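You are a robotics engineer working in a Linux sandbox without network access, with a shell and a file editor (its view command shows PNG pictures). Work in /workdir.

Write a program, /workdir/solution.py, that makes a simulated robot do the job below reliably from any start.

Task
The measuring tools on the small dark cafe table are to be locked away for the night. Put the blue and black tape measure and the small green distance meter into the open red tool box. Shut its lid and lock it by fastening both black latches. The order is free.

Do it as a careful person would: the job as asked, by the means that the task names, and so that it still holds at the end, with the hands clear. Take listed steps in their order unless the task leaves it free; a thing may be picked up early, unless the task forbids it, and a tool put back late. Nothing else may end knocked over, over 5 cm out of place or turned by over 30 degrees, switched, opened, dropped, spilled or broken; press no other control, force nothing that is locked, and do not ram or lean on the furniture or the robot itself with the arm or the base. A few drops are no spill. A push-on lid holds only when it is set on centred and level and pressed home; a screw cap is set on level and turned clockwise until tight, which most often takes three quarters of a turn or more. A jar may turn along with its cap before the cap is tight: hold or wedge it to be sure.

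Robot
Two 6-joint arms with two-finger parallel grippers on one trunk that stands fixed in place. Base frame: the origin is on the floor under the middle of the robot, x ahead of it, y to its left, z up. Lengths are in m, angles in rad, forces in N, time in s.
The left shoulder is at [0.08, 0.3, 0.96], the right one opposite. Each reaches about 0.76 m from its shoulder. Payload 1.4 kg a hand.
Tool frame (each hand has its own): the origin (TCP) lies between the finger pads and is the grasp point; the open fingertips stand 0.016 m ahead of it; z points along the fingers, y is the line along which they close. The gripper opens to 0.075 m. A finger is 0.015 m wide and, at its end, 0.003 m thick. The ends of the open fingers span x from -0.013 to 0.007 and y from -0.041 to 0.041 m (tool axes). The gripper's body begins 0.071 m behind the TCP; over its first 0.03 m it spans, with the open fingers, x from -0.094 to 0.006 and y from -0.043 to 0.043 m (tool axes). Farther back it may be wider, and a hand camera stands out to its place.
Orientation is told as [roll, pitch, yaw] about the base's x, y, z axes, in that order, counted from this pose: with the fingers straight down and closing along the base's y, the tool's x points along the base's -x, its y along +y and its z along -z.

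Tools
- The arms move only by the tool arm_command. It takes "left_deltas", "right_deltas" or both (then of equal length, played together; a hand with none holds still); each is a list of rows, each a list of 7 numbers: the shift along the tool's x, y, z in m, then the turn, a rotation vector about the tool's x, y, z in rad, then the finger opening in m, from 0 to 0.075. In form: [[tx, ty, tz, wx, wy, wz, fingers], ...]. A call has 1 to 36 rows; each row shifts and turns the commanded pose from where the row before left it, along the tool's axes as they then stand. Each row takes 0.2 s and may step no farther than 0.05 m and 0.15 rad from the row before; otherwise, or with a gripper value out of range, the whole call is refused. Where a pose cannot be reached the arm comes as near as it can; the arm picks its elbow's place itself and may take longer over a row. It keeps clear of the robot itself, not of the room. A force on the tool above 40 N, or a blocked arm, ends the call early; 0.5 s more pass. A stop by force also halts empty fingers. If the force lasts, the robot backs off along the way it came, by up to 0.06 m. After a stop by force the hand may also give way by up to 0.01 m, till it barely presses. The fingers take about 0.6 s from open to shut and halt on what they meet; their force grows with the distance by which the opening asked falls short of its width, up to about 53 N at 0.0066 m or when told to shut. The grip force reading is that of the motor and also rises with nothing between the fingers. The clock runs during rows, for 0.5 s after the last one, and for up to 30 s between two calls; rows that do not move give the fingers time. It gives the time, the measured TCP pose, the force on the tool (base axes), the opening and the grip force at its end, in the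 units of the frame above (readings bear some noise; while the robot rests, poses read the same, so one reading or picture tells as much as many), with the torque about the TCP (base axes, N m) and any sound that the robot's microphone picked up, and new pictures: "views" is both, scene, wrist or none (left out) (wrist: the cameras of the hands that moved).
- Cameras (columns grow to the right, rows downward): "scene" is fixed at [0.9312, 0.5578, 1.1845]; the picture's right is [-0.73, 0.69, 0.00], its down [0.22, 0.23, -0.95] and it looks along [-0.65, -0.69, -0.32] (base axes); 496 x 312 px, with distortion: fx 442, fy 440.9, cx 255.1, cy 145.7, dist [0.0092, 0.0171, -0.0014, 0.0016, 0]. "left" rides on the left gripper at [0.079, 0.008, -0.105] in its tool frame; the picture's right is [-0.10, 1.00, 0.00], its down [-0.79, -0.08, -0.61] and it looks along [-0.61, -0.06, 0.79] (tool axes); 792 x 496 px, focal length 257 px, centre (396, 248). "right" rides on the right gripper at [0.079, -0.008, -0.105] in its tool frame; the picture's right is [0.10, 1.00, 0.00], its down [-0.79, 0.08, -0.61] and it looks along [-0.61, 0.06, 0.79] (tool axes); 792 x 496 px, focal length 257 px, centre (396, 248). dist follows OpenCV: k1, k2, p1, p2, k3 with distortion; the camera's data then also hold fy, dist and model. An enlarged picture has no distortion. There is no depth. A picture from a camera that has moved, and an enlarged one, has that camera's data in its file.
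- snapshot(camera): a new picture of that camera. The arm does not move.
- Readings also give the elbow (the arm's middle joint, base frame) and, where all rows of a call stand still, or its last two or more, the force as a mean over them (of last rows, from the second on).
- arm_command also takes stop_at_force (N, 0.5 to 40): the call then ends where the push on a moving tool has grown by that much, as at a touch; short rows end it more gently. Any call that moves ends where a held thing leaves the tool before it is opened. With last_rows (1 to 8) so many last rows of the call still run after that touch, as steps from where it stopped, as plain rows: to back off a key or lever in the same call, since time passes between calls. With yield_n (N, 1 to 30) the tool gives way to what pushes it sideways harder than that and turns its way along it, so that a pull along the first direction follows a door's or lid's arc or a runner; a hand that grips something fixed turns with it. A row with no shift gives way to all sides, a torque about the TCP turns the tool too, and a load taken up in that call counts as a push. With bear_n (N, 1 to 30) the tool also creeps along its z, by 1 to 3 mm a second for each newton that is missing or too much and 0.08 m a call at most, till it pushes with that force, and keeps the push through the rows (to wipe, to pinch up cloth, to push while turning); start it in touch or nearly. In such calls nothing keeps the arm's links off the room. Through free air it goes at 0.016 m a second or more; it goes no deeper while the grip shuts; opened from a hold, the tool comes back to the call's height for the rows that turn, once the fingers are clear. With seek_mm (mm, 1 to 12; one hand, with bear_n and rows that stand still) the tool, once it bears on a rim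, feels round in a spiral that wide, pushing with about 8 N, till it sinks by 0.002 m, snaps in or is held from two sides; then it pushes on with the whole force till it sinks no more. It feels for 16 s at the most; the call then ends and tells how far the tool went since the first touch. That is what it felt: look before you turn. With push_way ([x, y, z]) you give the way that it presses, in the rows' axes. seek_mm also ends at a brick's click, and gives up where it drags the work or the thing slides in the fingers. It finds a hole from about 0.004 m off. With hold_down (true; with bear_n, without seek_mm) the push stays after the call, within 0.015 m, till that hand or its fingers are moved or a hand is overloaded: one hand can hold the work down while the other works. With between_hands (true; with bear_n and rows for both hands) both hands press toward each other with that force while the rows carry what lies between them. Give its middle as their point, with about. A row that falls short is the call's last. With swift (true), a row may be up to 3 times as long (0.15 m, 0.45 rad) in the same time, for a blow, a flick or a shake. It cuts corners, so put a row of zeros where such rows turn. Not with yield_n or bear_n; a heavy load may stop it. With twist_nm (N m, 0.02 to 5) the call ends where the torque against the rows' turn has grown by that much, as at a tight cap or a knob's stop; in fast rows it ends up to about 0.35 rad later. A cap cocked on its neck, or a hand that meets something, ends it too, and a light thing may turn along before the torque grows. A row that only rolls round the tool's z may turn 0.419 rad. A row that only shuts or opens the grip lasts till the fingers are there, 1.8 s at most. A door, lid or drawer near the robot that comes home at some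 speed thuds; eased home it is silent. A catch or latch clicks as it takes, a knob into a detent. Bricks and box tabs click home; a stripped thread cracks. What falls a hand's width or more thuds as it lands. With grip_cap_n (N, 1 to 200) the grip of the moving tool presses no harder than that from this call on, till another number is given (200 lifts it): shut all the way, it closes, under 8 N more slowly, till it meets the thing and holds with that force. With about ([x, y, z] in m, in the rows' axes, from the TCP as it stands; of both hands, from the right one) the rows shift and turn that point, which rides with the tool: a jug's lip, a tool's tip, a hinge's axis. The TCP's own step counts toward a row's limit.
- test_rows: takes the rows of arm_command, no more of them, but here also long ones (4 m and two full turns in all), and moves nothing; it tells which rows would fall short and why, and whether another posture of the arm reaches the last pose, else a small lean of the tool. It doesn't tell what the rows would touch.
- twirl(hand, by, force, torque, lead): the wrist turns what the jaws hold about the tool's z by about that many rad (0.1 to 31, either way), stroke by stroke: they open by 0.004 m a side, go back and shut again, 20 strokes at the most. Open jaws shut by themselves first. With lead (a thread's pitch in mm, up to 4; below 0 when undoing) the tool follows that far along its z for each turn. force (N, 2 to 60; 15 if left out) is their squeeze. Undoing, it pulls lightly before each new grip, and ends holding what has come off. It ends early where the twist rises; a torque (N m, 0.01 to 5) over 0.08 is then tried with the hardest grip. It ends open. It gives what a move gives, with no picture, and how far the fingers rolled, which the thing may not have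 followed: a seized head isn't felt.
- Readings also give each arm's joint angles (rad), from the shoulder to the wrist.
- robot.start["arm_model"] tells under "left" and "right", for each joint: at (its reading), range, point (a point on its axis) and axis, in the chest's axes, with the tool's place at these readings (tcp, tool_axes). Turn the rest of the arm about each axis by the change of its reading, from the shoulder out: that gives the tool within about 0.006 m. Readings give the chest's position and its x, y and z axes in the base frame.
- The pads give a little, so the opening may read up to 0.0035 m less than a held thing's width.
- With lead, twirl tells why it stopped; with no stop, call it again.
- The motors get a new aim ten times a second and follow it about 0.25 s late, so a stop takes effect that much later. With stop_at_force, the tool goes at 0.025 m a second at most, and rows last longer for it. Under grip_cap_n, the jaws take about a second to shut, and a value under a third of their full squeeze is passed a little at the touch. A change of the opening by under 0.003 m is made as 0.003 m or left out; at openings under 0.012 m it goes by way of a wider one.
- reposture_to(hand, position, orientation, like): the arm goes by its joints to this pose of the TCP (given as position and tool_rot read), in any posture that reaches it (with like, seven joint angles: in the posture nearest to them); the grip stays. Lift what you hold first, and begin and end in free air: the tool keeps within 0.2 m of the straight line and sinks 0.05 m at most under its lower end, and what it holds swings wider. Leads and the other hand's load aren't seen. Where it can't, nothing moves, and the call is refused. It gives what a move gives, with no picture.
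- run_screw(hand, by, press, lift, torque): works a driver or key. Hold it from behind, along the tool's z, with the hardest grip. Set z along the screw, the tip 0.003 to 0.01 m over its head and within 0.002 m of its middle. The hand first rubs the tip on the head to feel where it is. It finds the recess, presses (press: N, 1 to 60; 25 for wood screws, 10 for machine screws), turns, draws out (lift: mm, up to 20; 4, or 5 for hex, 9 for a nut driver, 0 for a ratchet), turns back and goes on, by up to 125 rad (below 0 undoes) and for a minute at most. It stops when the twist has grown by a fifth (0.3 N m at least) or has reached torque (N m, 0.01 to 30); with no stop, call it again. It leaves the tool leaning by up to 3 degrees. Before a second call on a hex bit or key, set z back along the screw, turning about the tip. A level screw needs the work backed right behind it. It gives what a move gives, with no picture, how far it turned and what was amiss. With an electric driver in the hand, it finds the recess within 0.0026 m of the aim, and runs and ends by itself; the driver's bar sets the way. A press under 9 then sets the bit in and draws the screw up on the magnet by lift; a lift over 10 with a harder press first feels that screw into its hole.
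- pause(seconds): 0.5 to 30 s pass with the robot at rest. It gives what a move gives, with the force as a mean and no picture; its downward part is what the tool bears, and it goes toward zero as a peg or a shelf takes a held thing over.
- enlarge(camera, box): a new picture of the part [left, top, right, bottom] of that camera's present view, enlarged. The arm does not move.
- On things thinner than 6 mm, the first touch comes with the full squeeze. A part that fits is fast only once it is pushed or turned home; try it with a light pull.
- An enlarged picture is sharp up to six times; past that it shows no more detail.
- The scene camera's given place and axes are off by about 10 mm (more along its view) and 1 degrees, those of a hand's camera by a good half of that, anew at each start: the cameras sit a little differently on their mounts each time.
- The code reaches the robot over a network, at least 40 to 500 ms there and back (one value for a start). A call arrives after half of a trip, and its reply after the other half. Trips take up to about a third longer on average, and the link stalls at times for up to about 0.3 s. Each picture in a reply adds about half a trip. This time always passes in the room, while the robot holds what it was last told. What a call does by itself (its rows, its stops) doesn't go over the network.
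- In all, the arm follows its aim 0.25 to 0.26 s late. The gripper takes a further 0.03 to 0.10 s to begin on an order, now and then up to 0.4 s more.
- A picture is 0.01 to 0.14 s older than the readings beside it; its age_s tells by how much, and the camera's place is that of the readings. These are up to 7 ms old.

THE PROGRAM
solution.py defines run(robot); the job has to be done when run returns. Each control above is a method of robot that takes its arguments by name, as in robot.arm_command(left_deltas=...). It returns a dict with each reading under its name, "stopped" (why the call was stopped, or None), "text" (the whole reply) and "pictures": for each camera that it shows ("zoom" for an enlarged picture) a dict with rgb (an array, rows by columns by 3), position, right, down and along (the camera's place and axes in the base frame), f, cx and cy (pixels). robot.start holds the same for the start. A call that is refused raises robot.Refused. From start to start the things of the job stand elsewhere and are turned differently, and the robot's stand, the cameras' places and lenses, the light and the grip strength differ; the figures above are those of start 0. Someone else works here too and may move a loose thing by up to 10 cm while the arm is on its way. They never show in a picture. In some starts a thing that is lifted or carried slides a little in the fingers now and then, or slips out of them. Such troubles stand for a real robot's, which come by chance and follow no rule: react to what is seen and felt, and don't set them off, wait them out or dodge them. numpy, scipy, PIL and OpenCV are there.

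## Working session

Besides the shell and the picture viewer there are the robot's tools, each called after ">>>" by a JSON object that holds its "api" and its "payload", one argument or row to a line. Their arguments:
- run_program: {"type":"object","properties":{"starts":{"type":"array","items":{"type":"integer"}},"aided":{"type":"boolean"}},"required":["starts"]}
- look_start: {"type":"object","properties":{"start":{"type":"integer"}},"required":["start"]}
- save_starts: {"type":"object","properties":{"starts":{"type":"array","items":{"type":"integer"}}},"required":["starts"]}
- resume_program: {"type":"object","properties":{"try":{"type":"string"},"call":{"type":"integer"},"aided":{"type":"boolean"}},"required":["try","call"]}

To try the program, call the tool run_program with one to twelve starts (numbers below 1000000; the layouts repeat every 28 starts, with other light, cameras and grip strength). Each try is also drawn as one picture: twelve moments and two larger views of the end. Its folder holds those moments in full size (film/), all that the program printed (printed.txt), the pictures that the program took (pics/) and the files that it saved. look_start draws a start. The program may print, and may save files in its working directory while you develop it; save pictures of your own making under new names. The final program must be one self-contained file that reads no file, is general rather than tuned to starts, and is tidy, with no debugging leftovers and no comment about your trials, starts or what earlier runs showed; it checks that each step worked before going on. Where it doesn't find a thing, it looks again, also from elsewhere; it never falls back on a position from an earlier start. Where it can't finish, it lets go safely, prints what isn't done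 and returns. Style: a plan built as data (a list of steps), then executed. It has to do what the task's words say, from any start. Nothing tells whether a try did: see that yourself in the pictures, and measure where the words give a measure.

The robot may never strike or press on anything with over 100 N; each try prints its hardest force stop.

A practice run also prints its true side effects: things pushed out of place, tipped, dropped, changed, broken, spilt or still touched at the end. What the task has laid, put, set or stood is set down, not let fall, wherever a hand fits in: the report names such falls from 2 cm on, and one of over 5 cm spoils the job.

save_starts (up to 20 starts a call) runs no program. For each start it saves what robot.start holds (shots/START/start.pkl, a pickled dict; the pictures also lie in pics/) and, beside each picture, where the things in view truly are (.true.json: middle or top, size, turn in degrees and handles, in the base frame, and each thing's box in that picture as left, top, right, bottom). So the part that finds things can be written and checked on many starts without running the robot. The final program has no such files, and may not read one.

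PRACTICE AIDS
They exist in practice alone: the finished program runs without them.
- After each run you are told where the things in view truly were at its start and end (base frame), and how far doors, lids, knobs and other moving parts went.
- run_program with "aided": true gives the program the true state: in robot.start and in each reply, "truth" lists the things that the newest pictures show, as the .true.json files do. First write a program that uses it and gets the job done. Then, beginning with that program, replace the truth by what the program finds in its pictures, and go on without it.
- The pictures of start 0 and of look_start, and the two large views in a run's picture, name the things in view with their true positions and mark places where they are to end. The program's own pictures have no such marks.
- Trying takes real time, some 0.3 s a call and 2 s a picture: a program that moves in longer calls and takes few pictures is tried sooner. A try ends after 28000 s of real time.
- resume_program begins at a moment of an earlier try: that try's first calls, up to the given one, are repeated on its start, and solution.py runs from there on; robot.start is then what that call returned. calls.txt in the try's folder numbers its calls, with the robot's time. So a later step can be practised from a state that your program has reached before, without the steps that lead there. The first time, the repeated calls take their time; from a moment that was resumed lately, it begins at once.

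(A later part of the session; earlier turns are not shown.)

```bash
cd /workdir && cat src/d_plan.py src/e_arms.py
```

```text
# ---------------------------------------------------------------- planning of motions

JOINT_REACH = np.array([0.4, 0.4, 0.3, 0.2, 0.15, 0.08])
OPEN_AIR = 0.04
AT_REST = np.array([-0.55, -0.15, 1.95, 1.3, np.pi / 2, 0.0])
Grasp = namedtuple('Grasp', 'cost hand pitch opening posture hold')
Setting = namedtuple('Setting', 'cost posture place')
Transfer = namedtuple('Transfer', 'cost packing grasp packer')
PITCHES, GOOD_PITCH = np.arange(-0.6, 1.21, 0.15), 0.35
CRAMPED = 1.6


class Stuck(Exception):
    """A step can't go on as planned."""


def other_hand(hand):
    return HANDS[1 - HANDS.index(hand)]


def room_obstacles(world):
    """The table, the space beside and behind the box where other things stand, and the trunk."""
    box = world.box()
    return [block(box, (-0.6, -0.8, -0.2), (0.6, 0.6, 0.0), 0.02),
            block(box, (0.1, -0.8, 0), (0.6, -0.26, 0.05)),
            block(box, (-0.4, -0.8, 0), (0.1, -0.23, 0.17)),
            block(box, (-0.7, 0.17, 0), (-0.21, 0.8, 0.9)),
            *(block(np.eye(4), *span) for span in TRUNK_SPANS)]


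def arm_obstacles(world, hand, q):
    arm = world.arm(hand)
    links, elbow, wrist = arm.links(q), arm.points[2], arm.points[3]
    return [block(arm.forward(q), (-0.095, -0.062, -0.2), (0.11, 0.062, 0.016)),
            block(links[3], arm.wrist - (0.11, 0.04, 0.1), arm.wrist + 0.04),
            block(links[2], np.minimum(elbow, wrist) - 0.04, np.maximum(elbow, wrist) + 0.04)]


def lid_obstacles(world, angle, give=0.0):
    frame = world.box() @ lid_frame(angle)
    return [block(frame, LID_SPAN[0], np.add(LID_SPAN[1], (0.005, 0, 0)), give),
            block(frame, (0.1, -0.07, LID_THICK), (0.14, 0.07, LID_THICK + 0.035))]


def latch_obstacles(world, sides=(-1, 1)):
    return [block(world.box() @ latch_frame(side, world.latches[side]), *LATCH_SPAN) for side in sides]


def box_obstacles(world, hollow):
    """The box without its lid: solid from outside, or with thick walls from inside."""
    box = world.box()
    if not hollow:
        return [block(box, *BOX_SPAN)]
    return ([block(box, *span, 0.006) for span in wall_spans(0.03)]
            + [block(box, (-BOX_HALF, -BOX_HALF, -0.1), (BOX_HALF, BOX_HALF, WALL), 0.03)])


def thing_obstacle(thing, give=0.006):
    return block(thing.pose, -thing.half, thing.half + (0, 0, thing.knob), give)


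def obstacles_for(world, hand, other_posture, hollow=False, without=None):
    """All that one arm has to keep clear of."""
    return (room_obstacles(world) + arm_obstacles(world, other_hand(hand), other_posture)
            + box_obstacles(world, hollow) + lid_obstacles(world, world.lid) + latch_obstacles(world)
            + [thing_obstacle(t) for t in world.things if t is not without and t.pose is not None
               and (hollow or not world.is_packed(t))])


def way_out(body, obstacles, q, way, length, clear=OPEN_AIR):
    """Postures that lead from a tight place along a way, dodging, till the hand is in the clear."""
    path, drift = [np.array(q)], np.zeros(6)
    usual = np.repeat([0.003, 0.03], 3)
    for step in range(int(length / 0.01) + 8):
        here = body.arm.forward(path[-1])
        if step * 0.01 >= length and body.gaps(path[-1], obstacles).min() > clear:
            break

        def postures(x):
            shift = 0.01 * way + x[:, :3] - np.outer(x[:, :3] @ way, way)
            return body.arm.solve(pose(here[:3, 3] + shift, turn(x[:, 3:]) @ here[:3, :3]))

        def cost(x):
            ahead = postures(x)
            return (body.crowding(ahead, obstacles) + (np.abs(ahead - path[-1]).max(1) > 0.25)
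                    + 0.004 * (((x - 0.5 * drift) / usual) ** 2).sum(1))

        drift = search(cost, 0.5 * drift, usual, 5, 36)[1]
        ahead = postures(drift[None])[0]
        if body.arm.slack(ahead) <= 0:
            break
        path.append(ahead)


def curve(controls, count):
    """Points on a smooth curve along five controls, closer together toward its ends."""
    even, k = np.linspace(0, 1, count)[:, None], np.arange(5)
    t = even - 0.1 * np.sin(2 * np.pi * even)
    return (np.array([1, 4, 6, 4, 1]) * t ** k * (1 - t) ** (4 - k)) @ controls


def way_between(body, obstacles, first, last):
    """Postures on a smooth way through the open air between two postures."""
    limits = body.arm.room() + (0.1, -0.1)
    limits = np.array([np.min([limits[:, 0], first, last], 0), np.max([limits[:, 1], first, last], 0)]).T

    def ways(x, count):
        ends = [np.broadcast_to(q, (len(x), 1, 6)) for q in (first, last)]
        return curve(np.concatenate([ends[0], x.reshape(-1, 3, 6).clip(*limits.T), ends[1]], 1), count)

    def cost(x):
        paths = ways(x, 24)
        gaps = body.gaps(paths[:, 1:-1].reshape(-1, 6), obstacles).min(1).reshape(len(x), -1)
        length = np.linalg.norm(np.diff(paths, axis=1) * JOINT_REACH, axis=2).sum(1)
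        return length + 400 * (np.maximum(OPEN_AIR + 0.005 - gaps, 0) ** 2).sum(1)

    straight = np.linspace(first, last, 5)[1:4].ravel()
    wanted = min(OPEN_AIR, body.gaps([first, last], obstacles).min()) - 0.002
    best = (-1.0, None)
    for spread in (0, 0.25, 0.4, 0.6, 0.8):
        controls = search(cost, straight, np.full(18, spread), 16, 48)[1] if spread else straight
        path = ways(controls[None], 80)[0]
        best = max(best, (body.gaps(path, obstacles).min(), path), key=lambda b: b[0])
        if best[0] > wanted * (0.7 if spread else 1):
            break
    if best[0] < min(0.012, wanted):
        raise Stuck('no free way for the arm')
    return best[1]


def sight_gap(obstacles, eyes, point):
    """How closely the lines of sight from some eyes to a point pass the obstacles."""
    line = point + np.linspace(0.1, 1, 12)[:, None, None] * (eyes - point)
    points = np.vstack([line.reshape(-1, 3).T, np.ones(line.size // 3)])
    return np.min([distance_to(obstacle, points).reshape(12, -1).min(0) for obstacle in obstacles], 0)


def plan_look(world, hand, obstacles, now, target, wish):
    """A posture in open air from which a hand's camera has a clear view of a point and the box."""
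    arm, lens = world.arm(hand), world.lenses[hand]
    body = Body(arm, WIDE)
    corners = carry(world.box(), BOX_BODY.corners)
    blinds = box_obstacles(world, True) + lid_obstacles(world, world.lid) + latch_obstacles(world)

    def off_view(eyes, points, border):
        ahead = carry(inverse(eyes), points)
        u, v = np.moveaxis(lens.pixels(ahead) - lens.centre, -1, 0) / lens.focal
        beyond = np.max([np.abs(u) - 1.5, -0.93 - v, v + 0.13 - 0.9 * np.maximum(np.abs(u) - 0.5, 0)], 0)
        return np.clip(beyond / border + 1, 0, 3) + 3 * (ahead[..., 2] < 0.05)

    def cost(q):
        eyes = arm.forward(q) @ world.mounts[hand]
        costs = (off_view(eyes, [target], 0.3)[:, 0] + np.minimum(off_view(eyes, corners, 0.1), 1).mean(1)
                 + 2 * np.clip(1 - sight_gap(blinds, eyes[:, :3, 3], target) / 0.015, 0, 2)
                 + 0.5 * np.linalg.norm((q - now) * JOINT_REACH, axis=1) + wish(q, eyes[:, :3, 3]))
        hopeful = costs < 4
        costs[hopeful] += 12 * body.crowding(q[hopeful], obstacles, 0.011)
        return costs + 100 * ~hopeful

    return explore(cost, (-0.4, -0.5, 0.6, -0.8, 0.7, -1.9), (1.4, 1.2, 2.3, 1.45, 2.4, 1.9))[1]


def level_frame(thing):
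    """A frame in a thing's middle with z up and y across it, and its half sizes in that frame."""
    up = np.argmax(np.abs(thing.pose[2, :3]))
    across = min((k for k in range(3) if k != up), key=lambda k: thing.half[k])
    z = np.eye(3)[up] * np.sign(thing.pose[2, up])
    axes = np.c_[np.cross(np.eye(3)[across], z), np.eye(3)[across], z]
    return pose((0, 0, 0), axes), np.abs(axes.T) @ thing.half


def grip_frames(half, flip, pitch, lean=0.0, along=0.0):
    """The tool in a thing's level frame, with the pads on its two sides."""
    height = max(0.004, 0.021 - half[2])
    position = np.stack(np.broadcast_arrays(along, 0 * pitch, height), -1)
    return pose(position, about(Z, flip) @ about(X, lean) @ FINGERS_DOWN @ about(Y, pitch))


def load_points(thing, hold):
    """Points along the edges of a held thing and across the middle of its faces, in the tool frame."""
    sections = [block_points(-thing.half * keep, thing.half * keep, 0.03) for keep in 1 - np.eye(3)]
    return carry(hold, np.unique(np.vstack([block_points(-thing.half, thing.half, 0.014)] + sections), axis=0))


def plan_grasps(world, hand, thing, obstacles, pitches):
    """For each pitch of the fingers along a thing, the best way for a hand to take it."""
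    arm, (level, half) = world.arm(hand), level_frame(thing)
    opening = min(WIDE, 2 * half[1] + 0.026)
    body = Body(arm, opening)
    shifts = (-0.02,) if thing.knob and abs(level[2, 2]) < 0.5 else (-0.3, 0, 0.3) * half[:1]
    most_lean = 0.5 if half[2] > half[1] else 0.25
    flip, lean, along = (g.ravel() for g in np.meshgrid((0, np.pi), np.linspace(-1, 1, 11) * most_lean, shifts))
    along = along * (level[0, 0] or 1)
    grasps = []
    for pitch in pitches:
        tools = thing.pose @ level @ grip_frames(half, flip, np.full(len(flip), pitch), lean, along)
        postures = arm.solve(shifted(tools, np.outer(np.abs(np.sin(lean)) * opening * 0.4, Z)
                                     * (half[2] < half[1])))
        costs = (body.crowding(postures, obstacles) + 0.12 * (lean / most_lean) ** 2
                 + 0.2 * (along / half[0]) ** 2 + 0.05 * pitch ** 2 + np.exp(-np.abs(postures[:, 2]) / 0.3))
        k = np.argmin(costs)
        hold = inverse(level @ grip_frames(half, flip[k], np.array(pitch), 0.0, along[k]))
        grasps.append(Grasp(costs[k], hand, pitch, opening, postures[k], hold))
    return grasps


def plan_setting(world, hand, thing, hold, obstacles, floor, corners, most_tilt, wish):
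    """The best place to set a held thing down, between two corners on a floor in the box's frame."""
    arm, (level, half) = world.arm(hand), level_frame(thing)
    body = Body(arm, min(WIDE, 2 * half[1] + 0.014), load_points(thing, hold))

    def places(x):
        axes = about(Z, x[:, 2]) @ about(X, x[:, 3]) @ about(Y, x[:, 4])
        height = floor + np.abs(axes[:, 2]) @ half
        return world.box() @ pose(np.c_[x[:, :2], height], axes) @ inverse(level)

    def cost(x):
        return (body.crowding(arm.solve(places(x) @ inverse(hold)), obstacles)
                + 0.3 * x[:, 3] ** 2 + 2 * x[:, 4] ** 2)

    limits = np.array([np.pi, most_tilt, min(most_tilt, 0.15)])
    best = explore(lambda x: cost(x) + wish(places(x)), np.r_[corners[0], -limits], np.r_[corners[1], limits])[1]
    place = places(best[None])[0]
    return Setting(cost(best[None])[0], arm.solve(place @ inverse(hold)), place)


def plan_packing(world, hand, thing, hold, toward=(0, 0)):
    """Where in the box to set a held thing down, if it may be toward one of the corners."""
    half = level_frame(thing)[1]
    pull = 6 * world.box()[:3, :2] @ toward
    return plan_setting(world, hand, thing, hold, obstacles_for(world, hand, AT_REST, True, thing), WALL,
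                        ((-0.09, -0.09), (0.09, 0.09)), 0.28 if half[2] > half[1] else 0.42,
                        lambda places: -(places[:, :3, 3] - world.box()[:3, 3]) @ pull)


@contextmanager
def supposing(thing, place):
    before, thing.pose = thing.pose, place
    try:
        yield
    finally:
        thing.pose = before


def plan_sharing(world, hand, thing, hold, later):
    """Where in the box to set a held thing down, so that room is left for a later thing."""
    with supposing(thing, None):
        transfer = plan_transfer(world, later)
    packer = transfer.packer or transfer.grasp.hand
    later_hold = good_hold(later) if transfer.packer else transfer.grasp.hold
    options = []
    for corner in ((1, 1), (1, -1), (-1, 1), (-1, -1)):
        setting = plan_packing(world, hand, thing, hold, corner)
        with supposing(thing, setting.place):
            total = setting.cost + plan_packing(world, packer, later, later_hold).cost
        options.append(setting._replace(cost=total + transfer.cost - transfer.packing))
    return min(options, key=lambda setting: setting.cost)


def good_hold(thing):
    level, half = level_frame(thing)
    return inverse(level @ grip_frames(half, 0.0, np.array(GOOD_PITCH)))


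def plan_staging(world, hand, thing, hold, packer):
    """Where on the table to set a held thing down, so that the packer can take it well from there."""
    arm, (level, half) = world.arm(packer), level_frame(thing)
    body = Body(arm, min(WIDE, 2 * half[1] + 0.026))
    obstacles = obstacles_for(world, packer, AT_REST, without=thing)
    grips = [level @ grip_frames(half, flip, np.array(GOOD_PITCH)) for flip in (0, np.pi)]

    def next_grasp(places):
        return np.min([body.crowding(arm.solve(places @ grip), obstacles) for grip in grips], 0)

    return plan_setting(world, hand, thing, hold, obstacles_for(world, hand, AT_REST, without=thing), 0.0,
                        ((0.2, -0.13), (0.3, 0.07)), 0.06, next_grasp)


def plan_transfer(world, thing):
    """The best way to get a thing into the box: at once, or by way of a better place on the table."""
    grasps, options = [], []
    for hand in HANDS:
        obstacles = obstacles_for(world, hand, AT_REST, without=thing)
        grasps += plan_grasps(world, hand, thing, obstacles, PITCHES)
    grasps.sort(key=lambda grasp: grasp.cost)
    for grasp in grasps:
        if grasp.cost + 0.1 < min([1.5] + [option.cost for option in options]) and -0.2 < grasp.pitch < 0.7:
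            packing = plan_packing(world, grasp.hand, thing, grasp.hold).cost
            options.append(Transfer(grasp.cost + packing, packing, grasp, None))
    if all(option.cost > 0.6 for option in options):
        packing, packer = min((plan_packing(world, hand, thing, good_hold(thing)).cost, hand) for hand in HANDS)
        for grasp in grasps[:3]:
            staging = plan_staging(world, grasp.hand, thing, grasp.hold, packer).cost
            options.append(Transfer(grasp.cost + staging + packing + 0.15, packing, grasp, packer))
    return min(options, key=lambda option: option.cost)


def packing_order(world):
    """The two things, in the order in which they are best packed."""
    def cost(thing, later):
        transfer = plan_transfer(world, thing)
        hold = good_hold(thing) if transfer.packer else transfer.grasp.hold
        sharing = plan_sharing(world, transfer.packer or transfer.grasp.hand, thing, hold, later)
        return transfer.cost - transfer.packing + sharing.cost

    if any(map(world.is_packed, world.things)):
        return world.things
    return min((world.things, world.things[::-1]), key=lambda order: cost(*order))


def plan_stroke(world, hand, opening, tools_at, stations, low, high, wish):
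    """The best of a family of strokes, as a function from a station's numbers to the posture there.

    tools_at(x, *numbers) gives the tool's poses; each station is (numbers, obstacles).
    """
    body = Body(world.arm(hand), opening)

    def cost(x):
        total, before = wish(x), None
        for numbers, obstacles in stations:
            q, hopeful = body.arm.solve(tools_at(x, *numbers)), total < 40
            total[hopeful] += body.crowding(q[hopeful], obstacles) + 0.2 * np.exp(-body.arm.slack(q[hopeful]).clip(0) / 0.08)
            total[~hopeful] += 50 + 50 * np.maximum(-body.arm.slack(q[~hopeful]), 0)
            if before is not None:
                total += 0.05 * ((q - before) ** 2).sum(1)
            before = q
        return total

    least, best = explore(cost, low, high)
    if least > 5:
        raise Stuck('no room for the stroke')
    return lambda *numbers: world.arm(hand).solve(tools_at(best[None], *numbers)[0])


def fixed_obstacles(world, hand, other_posture, height):
    """The room, the other arm, and the box up to a height, which the fingertips may touch."""
    return (room_obstacles(world) + arm_obstacles(world, other_hand(hand), other_posture)
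            + [block(world.box(), (-BOX_HALF, -BOX_HALF, 0), (BOX_HALF, BOX_HALF, height), 0.03)])


def plan_lowering(world, hand, other_posture):
    """The stroke that lowers the lid between the open fingers, which stand astride its side edge."""
    first = max(world.lid, 0.3)

    def tools_at(x, angle, out=0.0):
        flip, reach, tilt, twist = x[:, 0] > 0, x[:, 1], x[:, 2], x[:, 3]
        yaw = x[:, 4] + (x[:, 5] - x[:, 4]) * angle / first
        axes = about(Z, yaw) @ about(X, tilt) @ about(Y, twist) @ about(X, np.pi / 2) @ about(Z, np.pi * flip)
        lower_tip = np.c_[reach, np.full(len(x), BOX_HALF - 0.02 + out), np.zeros(len(x))]
        centre = lower_tip + axes[:, :, 1] * (WIDE * (0.5 - flip))[:, None] - axes[:, :, 2] * FINGERTIP
        return world.box() @ lid_frame(angle) @ pose(centre, axes)

    fixed = fixed_obstacles(world, hand, other_posture, BOX_HEIGHT) + latch_obstacles(world)
    stations = [((first - 0.05, 0.075), fixed + lid_obstacles(world, first))]
    stations += [((angle,), fixed + lid_obstacles(world, angle + 0.04, 0.025))
                 for angle in np.linspace(first - 0.05, 0.03, 6)]
    stations.append(((0.03, 0.07), fixed + lid_obstacles(world, 0.0, 0.025)))
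    return plan_stroke(world, hand, WIDE, tools_at, stations,
                       (-1, 0.17, 0.05, -0.15, -0.6, -0.6), (1, 0.215, 0.3, 0.15, 0.6, 0.6),
                       lambda x: 2 * (x[:, 2] - 0.2) ** 2 + x[:, 3] ** 2 - 4 * x[:, 1]
                       + 0.2 * (x[:, 4:] ** 2).sum(1))


def plan_bearing(world, hand, other_posture):
    """The stroke that sets the shut fingertips on the lid's top, behind its handle."""
    def tools_at(x, height):
        axes = about(X, x[:, 3]) @ about(Y, x[:, 4]) @ about(Z, x[:, 2]) @ FINGERS_DOWN
        tip = np.c_[x[:, :2], np.full(len(x), LID_THICK + height)]
        return world.box() @ lid_frame(0.0) @ pose(tip - axes[:, :, 2] * FINGERTIP, axes)

    obstacles = (fixed_obstacles(world, hand, other_posture, BOX_HEIGHT) + latch_obstacles(world)
                 + lid_obstacles(world, 0.0, 0.03))
    return plan_stroke(world, hand, 0.0, tools_at, [((height,), obstacles) for height in (0.05, -0.005)],
                       (0.04, -0.02, -np.pi, -0.6, -0.5), (0.08, 0.05, np.pi, 0.6, 0.2),
                       lambda x: 0.5 * x[:, 3] ** 2 + (x[:, 4] + 0.3) ** 2 + 20 * x[:, 1] ** 2)


def plan_latching(world, hand, other_posture, side):
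    """The stroke that swings a latch up, with the shut fingertips against its outer face."""
    def tools_at(x, angle, out=0.0):
        share = min(max(angle / LATCH_OPEN, 0), 1)
        heading, slope = (share * x[:, 1:3] + (1 - share) * x[:, 3:5]).T
        axes = about(Z, heading) @ about(Y, -np.pi / 2 - slope) @ about(Z, x[:, 0])
        latch = latch_frame(side, angle)
        bulk = np.abs(latch[:3, 0] @ axes)[:, :2] @ (0.0075, 0.003)
        tip = spot(latch, (0.004, 0, 0.032 - 0.005 * share)) + np.outer(bulk, latch[:3, 0]) + out * X
        return world.box() @ pose(tip - axes[:, :, 2] * FINGERTIP, axes)

    obstacles = (fixed_obstacles(world, hand, other_posture, HINGE[2] + LID_THICK)
                 + latch_obstacles(world, [-side]))
    stations = [(numbers, obstacles) for numbers in ((1.8, 0.06), (1.8,), (0.9,), (0.0,), (0.0, 0.06))]
    return plan_stroke(world, hand, 0.0, tools_at, stations,
                       (-np.pi, -0.9, -0.2, -0.6, -0.2), (np.pi, 0.9, 0.45, 0.6, 0.6),
                       lambda x: x[:, 1:] ** 2 @ (0.2, 0.3, 1.0, 0.6) + 0.05 * np.cos(x[:, 0]) ** 2)


# ---------------------------------------------------------------- moving the arms

JOINT_DRAG = np.array([0.004, 0.0095, 0.0065, 0.0055, 0.0055, 0.0045])
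Load = namedtuple('Load', 'thing hold width packer')


class Arms:
    """Turns planned postures into the robot's rows and keeps track of both hands.

    A soft joint lags behind its aim: by a drag against its last motion, and by a sag under load.
    The aims lead by both.
    """

    def __init__(self, robot, world):
        self.robot, self.world, self.reply = robot, world, robot.start
        self.grips = {hand: min(WIDE, self.opening(hand)) for hand in HANDS}
        self.aims = {hand: self.joints(hand) for hand in HANDS}
        self.drags = {hand: np.zeros(6) for hand in HANDS}
        self.sags = {hand: np.zeros(6) for hand in HANDS}
        self.loads = {hand: None for hand in HANDS}
        self.clicks, self.surveyed = 0, set()

    def joints(self, hand):
        return np.array(self.reply[hand + '_joint angles'])[self.world.chains[hand].used]

    def tool(self, hand):
        return self.world.arm(hand).forward(self.joints(hand))

    def opening(self, hand):
        return self.reply[hand + '_opening']

    def body(self, hand):
        load = self.loads[hand]
        opening = self.opening(hand) if load else self.grips[hand]
        return Body(self.world.arm(hand), opening, load_points(load.thing, load.hold) if load else None)

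    def obstacles(self, hand, hollow=False, without=None):
        if self.loads[hand]:
            without = self.loads[hand].thing
        return obstacles_for(self.world, hand, self.joints(other_hand(hand)), hollow, without)

    def make_up(self, hand):
        """From now on, lead by the hand's present lag."""
        self.sags[hand] = (self.aims[hand] - self.drags[hand] - self.joints(hand)).clip(-0.06, 0.06)

    def led(self, hand, path):
        """The aims that make the arm go through some postures."""
        before, aims = self.aims[hand] - self.sags[hand] - self.drags[hand], []
        for posture in path:
            self.drags[hand] = (self.drags[hand] + 2 * (posture - before)).clip(-JOINT_DRAG, JOINT_DRAG)
            aims.append(posture + self.sags[hand] + self.drags[hand])
            before = posture
        return aims

    def moves(self, hand, aims):
        tools = self.world.chains[hand].forward(np.vstack([self.aims[hand], aims]))
        return six_of(inverse(tools[:-1]) @ tools[1:])

    def play(self, aims, paces, wait=1):
        """Go through aims, with one hand or both, by a pace a row; tell why it ended early, if it did."""
        clocks, steps = {}, {}
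        aims = {hand: np.clip(aims[hand], *(self.world.chains[hand].limits + (0.015, -0.015)).T) for hand in aims}
        for hand in aims:
            lengths = np.linalg.norm(self.moves(hand, aims[hand]).reshape(-1, 2, 3), axis=2) * (1, 0.29)
            clocks[hand] = np.r_[0, np.cumsum(lengths.max(1) / paces + 1e-6)]
        count = math.ceil(max(clock[-1] for clock in clocks.values()))
        for hand, clock in clocks.items():
            ticks = np.arange(1, count + wait + 1) * clock[-1] / count
            steps[hand] = np.c_[tuple(np.interp(ticks, clock, angles)
                                      for angles in np.vstack([self.aims[hand], aims[hand]]).T)]
        for first in range(0, count + wait, 36):
            part = {hand: steps[hand][first:first + 36] for hand in aims}
            self.reply = self.robot.arm_command(**{
                hand + '_deltas': [[*move.tolist(), self.grips[hand]] for move in self.moves(hand, part[hand])]
                for hand in aims})
            stop = self.reply['stopped'] or ('out of reach' if 'out of reach' in self.reply['text'] else None)
            self.clicks += 'click' in self.reply['text']
            for hand in aims:
                if 'the measured one' in self.reply['text']:
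                    self.sags[hand], self.drags[hand] = np.zeros((2, 6))
                    self.surveyed.discard(hand)
                    self.world.unsettle(0.005)
                self.aims[hand] = self.joints(hand) + self.sags[hand] + self.drags[hand] if stop else part[hand][-1]
            stop = self.lost_load() or stop
            if stop:
                return stop
        return None

    def lost_load(self):
        """Take note of a thing that has left the fingers, and tell of it."""
        for hand, load in self.loads.items():
            if load and self.opening(hand) < load.width - 0.012:
                self.loads[hand] = load.thing.pose = None
                return f'the {load.thing.name} slipped out'
        return None

    def strain(self, postures, forces):
        """Let the fingertips, which touch something at these postures, press on it with these forces."""
        return self.play({hand: [self.world.chains[hand].straining(postures[hand], force) + self.sags[hand]]
                          for hand, force in forces.items()}, 0.012, 3)

    def glide(self, hand, path, paces):
        """Go through postures in one go."""
        stop = self.play({hand: self.led(hand, path)}, paces)
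        if stop:
            raise Stuck(f'the {hand} arm stopped: {stop}')

    def paces(self, hand, path, obstacles):
        paces = np.clip(0.7 * self.body(hand).gaps(path, obstacles).min(1), 0.011, 0.038)
        return ndimage.minimum_filter1d(paces, 5)

    def follow(self, hand, path, obstacles):
        """Go through a tight place, stretch by stretch, making up for the lag before each."""
        paces = self.paces(hand, path, obstacles)
        for stretch in np.array_split(np.arange(len(path)), len(path) // 7 + 1):
            self.make_up(hand)
            self.glide(hand, path[stretch], paces[stretch])

    def is_at(self, hand, posture, distance, angle):
        return near(self.tool(hand), self.world.arm(hand).forward(posture), distance, angle)

    def settle(self, hand, posture):
        """Take out what is left of the lag at a posture."""
        if not self.is_at(hand, posture, 0.002, 0.015):
            self.make_up(hand)
            self.glide(hand, [posture], 0.01)

    def travel(self, hand, posture):
        """Go to a posture through the open air."""
        stop = None
        for _ in range(3):
            if self.is_at(hand, posture, *((0.015, 0.1) if stop else (0.003, 0.02))):
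                return
            obstacles = self.obstacles(hand)
            path = way_between(self.body(hand), obstacles, self.joints(hand), posture)
            if not self.loads[hand] and np.abs(self.aims[hand] - self.joints(hand)).max() > 0.045:
                self.aims[hand] = self.joints(hand)
            self.make_up(hand)
            self.sags[hand] *= self.loads[hand] is not None
            stop = self.play({hand: self.led(hand, path)}, self.paces(hand, path, obstacles))
            if stop != 'out of reach':
                break
        if stop:
            raise Stuck(f'the {hand} arm stopped: {stop}')

    def set_grip(self, hand, opening):
        if abs(opening - self.grips[hand]) > 0.002:
            self.grips[hand] = float(opening)
            self.play({hand: [self.aims[hand]]}, 0.01, 0)

    def rise(self, hand, length=0.0):
        """Leave a tight place: upward or, where the fingers lie level, backward."""
        tool = self.tool(hand)
        depth = self.world.box()[2, 3] + BOX_HEIGHT + 0.04 - tool[2, 3]
        hollow = self.world.over_box(tool[:3, 3]) and depth > -0.02 and self.world.lid > 0.8
        way = Z if hollow or self.loads[hand] or tool[2, 2] < -0.6 else -tool[:3, 2]
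        obstacles = self.obstacles(hand, hollow)
        path = way_out(self.body(hand), obstacles, self.joints(hand), way, max(length, hollow * depth))
        if len(path) > 1:
            self.follow(hand, path[1:], obstacles)

    def is_resting(self, hand):
        return np.abs(AT_REST - self.joints(hand)).max() < 0.1

    def rest(self, hand):
        if not self.is_resting(hand):
            self.rise(hand)
            self.travel(hand, AT_REST)

    def snap(self, camera):
        return self.world.pictures({**self.reply, 'pictures': self.robot.snapshot(camera=camera)['pictures']})[0]

    def look(self, camera):
        """A new picture, with the box's outline in it taken in."""
        picture = self.snap(camera)
        with ExitStack() as stack:
            for hand, load in self.loads.items():
                if load:
                    stack.enter_context(supposing(load.thing, self.tool(hand) @ load.hold))
            self.world.learn(picture)
        return picture
```

```bash
cd /workdir && cat solution.py && cat src/f_job.py src/g_run.py
```

```text
exec(open('/workdir/dev/lib.py').read());exec(open('/workdir/dev/wrap.py').read())
main=run;DROPS=1
def run(robot): logged_run(robot,main)


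# ---------------------------------------------------------------- the skills

LID_HAND, LATCH_HAND = 'right', 'left'
LID_SHUT, LATCH_SHUT, LATCH_CATCH = 0.04, 0.055, 0.11
LATCH_FORCES = (6, 10, 14, 18)
MOST_SLIDE = 0.048


class Job:
    """The skills of which the plan is made; each ends with a look at what it has done."""

    def __init__(self, robot):
        self.robot, self.world = robot, World(robot.start)
        self.arms = Arms(robot, self.world)
        self.box_found = self.lid_seen_shut = False
        self.seen_packed, self.fastened, self.bearing = set(), set(), None

    # ---- finding things

    def find_box(self):
        """Look for the box with each camera and, failing that, draw the arms back for the next try."""
        for camera in ('scene',) + HANDS:
            picture = self.arms.snap(camera)
            self.box_found = self.world.find_box(picture)
            if self.box_found:
                self.notice(picture)
                return
        for hand in HANDS:
            self.arms.glide(hand, [AT_REST], 0.03)

    def holder(self, thing):
        return next((hand for hand, load in self.arms.loads.items() if load and load.thing is thing), None)

    def notice(self, picture):
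        """Bring what is known of the things on the table up to date with a picture."""
        for thing in self.world.things[::-1]:
            if not self.world.is_packed(thing) and not self.holder(thing):
                if thing.pose is None or self.world.confirm(thing, picture) is False:
                    self.world.discover(thing, picture)

    def locate(self, thing, picture):
        """Check a thing's place in a picture: True if seen, None if hidden, False if it is gone."""
        seen = None if thing.pose is None else self.world.confirm(thing, picture)
        if not seen and self.world.discover(thing, picture):
            seen = True
        if seen is False:
            thing.pose = None
            self.seen_packed.discard(thing)
        if seen and self.world.is_packed(thing):
            self.seen_packed.add(thing)
        return seen

    def look_from(self, hand, target, wish, opening=WIDE):
        """Take a hand's camera to where it sees a point well, and look."""
        arms = self.arms
        arms.rise(hand)
        arms.set_grip(hand, opening)
        arms.travel(hand, plan_look(self.world, hand, arms.obstacles(hand), arms.joints(hand), target, wish))
        return arms.look(hand)

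    def survey(self, hand):
        """Look at the box with the wrist rolled in turn, till three pictures agree on how the arm stands."""
        world, arms, agreeing = self.world, self.arms, 0
        if self.is_surveyed(hand):
            return
        if self.is_surveyed(other_hand(hand)):
            arms.rest(other_hand(hand))
        for roll in (0.0, 1.2, -1.2, 0.6, -0.6) * 2:
            target = spot(world.box(), (0.2, 0, 0.03))
            picture = self.look_from(hand, target, lambda q, eyes: 2 * (q[:, 5] - roll) ** 2
                                     + 30 * (np.linalg.norm(eyes - target, axis=1) - 0.32) ** 2)
            if picture.at_odds:
                agreeing = 0
                world.forget_arm(hand)
                world.learn(picture)
            if picture.fitted:
                agreeing += 1
                self.notice(picture)
            if agreeing == 3:
                arms.surveyed.add(hand)
                return
        raise Stuck(f'the {hand} camera does not make out the box')

    def inspect(self, hand, thing):
        """Look closely at a thing, aslant at its side, and from elsewhere too if little of it shows."""
        tried = []

        def wish(q, eyes):
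            sight = eyes - thing.pose[:3, 3]
            aslant = np.abs(unit(sight) @ (thing.pose @ level_frame(thing)[0])[:3, 1])
            return (40 * (np.linalg.norm(sight, axis=1) - 0.24) ** 2 + 12 * (aslant - 0.55) ** 2
                    + sum(2 * np.exp(-np.linalg.norm(eyes - eye, axis=1) / 0.08) for eye in tried))

        while thing.pose is not None and len(tried) < 3:
            picture = self.look_from(hand, thing.pose[:3, 3], wish)
            if self.locate(thing, picture) and thing.plainly_seen:
                return
            tried.append(picture.eye[:3, 3])

    def find(self, thing, first_hand=HANDS[0]):
        """Look for a thing all over the table and in the box."""
        world, arms = self.world, self.arms
        if self.locate(thing, arms.look(first_hand)) or self.locate(thing, arms.look('scene')):
            return
        places = [(0.24, 0, 0.02), (0, 0, 0.03), (0.28, -0.15, 0.02), (0.28, 0.12, 0.02), (0.02, 0, 0.03),
                  (0.05, -0.19, 0.02), (0.05, 0.17, 0.02)]
        for hand in (first_hand, other_hand(first_hand)):
            arms.rest(other_hand(hand))
            self.survey(hand)
            for place in places:
                target = spot(world.box(), place)
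                above = target + DICE.normal(0, 0.06, 3) + 0.3 * Z
                if self.locate(thing, self.look_from(hand, target, lambda q, eyes: 20 * ((eyes - above) ** 2).sum(1))):
                    return
        thing.pose = None
        raise Stuck(f'the {thing.name} is not to be seen')

    # ---- packing

    def expect(self, thing, place):
        if thing.pose is None or not near(place, thing.pose, 0.02, 0.3):
            raise Stuck(f'the {thing.name} is no longer where it was')

    def expect_no_change(self, hand):
        """Look whether the box, its lid and what lies on the table are still as they were."""
        world, arms = self.world, self.arms
        box, lid = world.box(), world.lid
        places = {thing: thing.pose for thing in world.things if thing.pose is not None}
        picture = arms.look(hand)
        self.notice(picture if picture.fitted else arms.look('scene'))
        if not near(box, world.box(), 0.02, 0.1) or abs(world.lid - lid) > 0.1:
            raise Stuck('the box is no longer as it was')
        for thing, place in places.items():
            self.expect(thing, world.box() @ inverse(box) @ place)

    def hover(self, hand, thing, pitch):
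        """Bring the open hand over a thing; give the grasp, the postures down to it and the obstacles."""
        world, arms, first = self.world, self.arms, thing.pose
        for _ in range(3):
            planned = [t.pose for t in world.things]
            grasp = plan_grasps(world, hand, thing, arms.obstacles(hand, without=thing), [pitch])[0]
            if grasp.cost > CRAMPED + 0.2:
                raise Stuck(f'the {hand} hand does not fit round the {thing.name}')
            arms.set_grip(hand, grasp.opening)
            obstacles = arms.obstacles(hand, without=thing) + [thing_obstacle(thing, 0.012)]
            descent = way_out(arms.body(hand), obstacles, grasp.posture, Z, 0.06, 0.03)[::-1]
            tools = inverse(thing.pose) @ world.arm(hand).forward(descent)
            arms.travel(hand, descent[0])
            picture = arms.look(hand)
            self.locate(thing, picture)
            self.expect(thing, first)
            self.notice(picture)
            if all(place is None or near(place, t.pose, 0.006, 0.12) for place, t in zip(planned, world.things)):
                break
        self.expect(thing, first)
        return grasp, world.arm(hand).solve(thing.pose @ tools), obstacles

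    def take(self, thing):
        """Pick a thing up."""
        world, arms = self.world, self.arms
        transfer = plan_transfer(world, thing)
        while not self.is_surveyed(transfer.grasp.hand):
            self.survey(transfer.grasp.hand)
            transfer = plan_transfer(world, thing)
        hand, cramped, planned = transfer.grasp.hand, transfer.grasp.cost > CRAMPED, thing.pose
        arms.rest(other_hand(hand))
        if cramped or not thing.coloured:
            self.inspect(hand, thing)
            self.expect(thing, planned)
        if cramped:
            raise Stuck(f'no hand fits round the {thing.name}')
        arms.rise(hand)
        grasp, descent, obstacles = self.hover(hand, thing, transfer.grasp.pitch)
        arms.follow(hand, descent, obstacles)
        arms.settle(hand, descent[-1])
        arms.set_grip(hand, 0.0)
        width = 2 * level_frame(thing)[1][1]
        if not width - 0.008 < arms.opening(hand) < width + 0.004:
            arms.set_grip(hand, grasp.opening)
            arms.rise(hand, 0.06)
            thing.pose = None
            arms.surveyed.discard(hand)
            raise Stuck(f'the fingers missed the {thing.name}')
        arms.loads[hand] = Load(thing, grasp.hold, width, transfer.packer)

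    def set_down(self, hand, setting, in_box):
        """Carry the held thing to a place, let the ground take its weight, and let go."""
        world, arms = self.world, self.arms
        thing, hold, width, _ = arms.loads[hand]
        obstacles = arms.obstacles(hand, hollow=in_box)
        descent = way_out(arms.body(hand), obstacles, setting.posture, Z, 0.17 if in_box else 0.04, 0.03)[::-1]
        tools = inverse(world.box()) @ world.arm(hand).forward(descent)
        arms.rise(hand, 0.04)
        arms.travel(hand, descent[0])
        self.expect_no_change(hand)
        descent = world.arm(hand).solve(world.box() @ tools)
        arms.follow(hand, descent, obstacles)
        arms.sags[hand] = np.zeros(6)
        arms.glide(hand, descent[-1:], 0.005)
        if (arms.tool(hand) - world.box() @ tools[-1])[2, 3] > MOST_SLIDE:
            arms.loads[hand] = arms.loads[hand]._replace(packer=hand)
            for other in filter(world.is_packed, world.things):
                other.pose = None
            raise Stuck(f'the {thing.name} meets something on its way down')
        level, place = level_frame(thing)[0], arms.tool(hand) @ hold
        heading = math.atan2(*(place @ level)[1::-1, 0])
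        thing.pose = thing.resting(world.box()[2, 3] + WALL * in_box, level[:3, :3].T, *place[:2, 3], heading)
        arms.loads[hand] = None
        arms.set_grip(hand, min(WIDE, width + 0.014))
        arms.rise(hand, 0.05)

    def put(self, hand):
        """Set the held thing down in the box or, to be taken anew, on the table."""
        world = self.world
        thing, hold, _, packer = self.arms.loads[hand]
        later = [t for t in world.things if t is not thing and t.pose is not None and not world.is_packed(t)]
        if packer:
            setting = plan_staging(world, hand, thing, hold, packer)
        elif later:
            setting = plan_sharing(world, hand, thing, hold, later[0])
        else:
            setting = plan_packing(world, hand, thing, hold)
        self.set_down(hand, setting, not packer)
        self.locate(thing, self.arms.look(hand))

    def busy_hand(self):
        """The hand that is nearer to the box."""
        return min(HANDS, key=lambda hand: np.linalg.norm((self.arms.tool(hand) - self.world.box())[:3, 3]))

    def pack(self, thing):
        """Go on with packing a thing, from wherever it now is."""
        if not self.holder(thing):
            if thing.pose is None or self.world.is_packed(thing):
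                self.find(thing, self.busy_hand())
            if self.world.is_packed(thing):
                return
            for other in self.world.things:
                if other.pose is None:
                    self.find(other, self.busy_hand())
            self.take(thing)
        self.put(self.holder(thing))

    # ---- locking

    def shut_lid(self):
        """Lower the lid between the open fingers and slip them out from under it."""
        world, arms, hand = self.world, self.arms, LID_HAND
        arms.rest(other_hand(hand))
        self.survey(hand)
        arms.rise(hand)
        arms.set_grip(hand, WIDE)
        if world.lid > 0.3:
            stroke = plan_lowering(world, hand, arms.joints(other_hand(hand)))
            arms.travel(hand, stroke(world.lid - 0.05, 0.075))
            self.expect_no_change(hand)
            first = world.lid - 0.05
            for outs in ((0.04,), np.linspace(0.04, 0, 5)):
                arms.make_up(hand)
                arms.glide(hand, [stroke(first, out) for out in outs], 0.011)
            arms.glide(hand, [stroke(angle) for angle in np.linspace(first, 0.07, 40)], 0.012)
            world.unsettle(0.003, 0.07)
            arms.make_up(hand)
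            arms.glide(hand, [stroke(0.03, out) for out in np.linspace(0, 0.07, 18)], 0.005)
            world.unsettle(0.003, 0.0)
            pictures = [arms.look(hand)]
        else:
            target = spot(world.box(), (BOX_HALF, BOX_HALF, BOX_HEIGHT))
            pictures = [self.look_from(hand, target, lambda q, eyes: 0.0)]
        pictures.append(arms.look('scene'))
        self.lid_seen_shut = any(picture.fitted for picture in pictures) and world.lid < LID_SHUT

    def steadying(self, push):
        """The force on the lid that keeps the box in its place against a push on a latch."""
        return self.world.box()[:3, :3] @ (1 + 0.55 * push, 0, -6 - 0.4 * push)

    def hold_box(self):
        """Bear down on the lid with the shut fingertips."""
        world, arms, hand = self.world, self.arms, LID_HAND
        self.survey(LATCH_HAND)
        arms.rise(hand)
        arms.set_grip(hand, 0.0)
        stroke = plan_bearing(world, hand, arms.joints(other_hand(hand)))
        arms.travel(hand, stroke(0.05))
        arms.make_up(hand)
        arms.glide(hand, [stroke(0.002)], 0.01)
        self.bearing = stroke(-0.002)
        arms.strain({hand: self.bearing}, {hand: self.steadying(0)})
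        world.unsettle(0.003)

    def is_holding(self):
        return (self.bearing is not None and self.arms.is_at(LID_HAND, self.bearing, 0.02, 0.2)
                and self.arms.reply[LID_HAND + '_force'][2] > 2)

    def release_box(self):
        if self.bearing is not None:
            bearing, self.bearing = self.bearing, None
            self.arms.strain({LID_HAND: bearing}, {LID_HAND: np.zeros(3)})
            self.arms.rise(LID_HAND, 0.04)

    def press_latch(self, stroke, push):
        """Set the fingertips on an upright latch, press it against the other hand, and draw back."""
        world, arms, hand = self.world, self.arms, LATCH_HAND
        arms.settle(hand, stroke(LATCH_CATCH, 0.03))
        arms.make_up(hand)
        arms.glide(hand, [stroke(LATCH_CATCH, out) for out in (0.02, 0.01, 0)], 0.005)
        touching = {hand: arms.joints(hand), LID_HAND: self.bearing}
        for force in (push, 0):
            arms.strain(touching, {hand: -force * world.box()[:3, 0], LID_HAND: self.steadying(force)})
        arms.glide(hand, [stroke(LATCH_CATCH, 0.03)], 0.006)
        world.unsettle(0.002)

    def inspect_latch(self, side):
        """Look at a latch from the side, where a small lean shows; tell whether it showed."""
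        target, (outward, across) = spot(self.world.box(), (0.13, side * 0.072, 0.15)), self.world.box()[:3, :2].T

        def wish(q, eyes):
            sight = unit(eyes - target)
            return (60 * (np.linalg.norm(eyes - target, axis=1) - 0.17) ** 2
                    + 20 * (sight @ outward - 0.58) ** 2 + 20 * (np.abs(sight @ across) - 0.8) ** 2)

        return self.world.measure_latch(self.look_from(LATCH_HAND, target, wish, 0.0), side)

    def fasten(self, side):
        """Swing a latch up with the fingertips, then press it ever harder till it is home."""
        world, arms, hand = self.world, self.arms, LATCH_HAND
        if not self.is_holding():
            self.release_box()
            self.hold_box()
        arms.rise(hand)
        arms.set_grip(hand, 0.0)
        stroke, clicks = plan_latching(world, hand, arms.joints(LID_HAND), side), arms.clicks
        arms.travel(hand, stroke(1.8, 0.06))
        self.expect_no_change(hand)
        arms.make_up(hand)
        arms.glide(hand, [stroke(1.8, out) for out in (0.04, 0.02, 0)]
                   + [stroke(angle) for angle in np.linspace(1.8, LATCH_CATCH, 14)]
                   + [stroke(LATCH_CATCH, 0.03)], 0.008)
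        world.latches[side] = LATCH_CATCH
        if world.measure_latch(arms.look(hand), side) and world.latches[side] > 0.55:
            raise Stuck('the latch did not swing up')
        for push in LATCH_FORCES:
            self.press_latch(stroke, push)
            seen = world.measure_latch(arms.look(hand), side)
            if arms.clicks > clicks or (seen and not LATCH_SHUT / 2 < world.latches[side] < 0.55):
                break
        arms.glide(hand, [stroke(LATCH_CATCH, 0.06)], 0.012)
        seen = self.inspect_latch(side)
        if world.latches[side] < LATCH_SHUT if seen else arms.clicks > clicks:
            self.fastened.add(side)

    def clear_hands(self):
        self.release_box()
        for hand in HANDS:
            self.arms.rest(hand)

    # ---- checks

    def is_surveyed(self, hand):
        return hand in self.arms.surveyed

    def is_found(self, thing):
        return thing.pose is not None

    def is_stowed(self, thing):
        return thing in self.seen_packed

    def is_fastened(self, side):
        return side in self.fastened

    def hands_are_clear(self):
        return all(map(self.arms.is_resting, HANDS))

    # ---- mishaps

    def recover(self):
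        """Get the empty hands out of tight places, and look how the box now stands."""
        if not self.box_found:
            return
        for hand in HANDS:
            if not self.arms.loads[hand] and (hand != LID_HAND or self.bearing is None):
                with suppress(Stuck, self.robot.Refused):
                    self.arms.rise(hand)
        self.arms.look('scene')

    def let_go(self):
        """Set down what is held, and draw both hands back."""
        for hand in HANDS:
            load = self.arms.loads[hand]
            if load:
                with suppress(Stuck, self.robot.Refused):
                    self.set_down(hand, plan_staging(self.world, hand, load.thing, load.hold, hand), False)
        if self.box_found:
            with suppress(Stuck, self.robot.Refused):
                self.clear_hands()


# ---------------------------------------------------------------- the plan

Step = namedtuple('Step', 'what action is_done tries')


def looking_steps(job):
    steps = [Step('find the tool box', job.find_box, lambda: job.box_found, 3),
             Step('look the table over', partial(job.survey, LATCH_HAND), partial(job.is_surveyed, LATCH_HAND), 3)]
    return steps + [Step(f'find the {thing.name}', partial(job.find, thing), partial(job.is_found, thing), 3)
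                    for thing in job.world.things]


def working_steps(job, things):
    steps = [Step(f'put the {thing.name} into the box', partial(job.pack, thing), partial(job.is_stowed, thing), 10)
             for thing in things]
    steps += [Step('shut the lid', job.shut_lid, lambda: job.lid_seen_shut, 4)]
    steps += [Step(f'fasten the {name} latch', partial(job.fasten, side), partial(job.is_fastened, side), 4)
              for name, side in (('first', -1), ('second', 1))]
    return steps + [Step('draw the hands back', job.clear_hands, job.hands_are_clear, 3)]


def carry_out(job, steps):
    """Do the steps in turn, each till its check holds; give those that are left undone."""
    for k, step in enumerate(steps):
        for _ in range(step.tries):
            if step.is_done():
                break
            try:
                step.action()
            except (Stuck, job.robot.Refused) as trouble:
                print(f'{step.what}: {trouble}')
                job.recover()
        if not step.is_done():
            return steps[k:]
    return []


def run(robot):
    job = Job(robot)
    undone = carry_out(job, looking_steps(job))
    if undone:
        undone += working_steps(job, job.world.things)
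    else:
        undone = carry_out(job, working_steps(job, packing_order(job.world)))
    if undone:
        job.let_go()
        print('Not done: ' + '; '.join(step.what for step in undone))
    else:
        print('Both tools are in the box, its lid is shut and both latches are fastened.')
```

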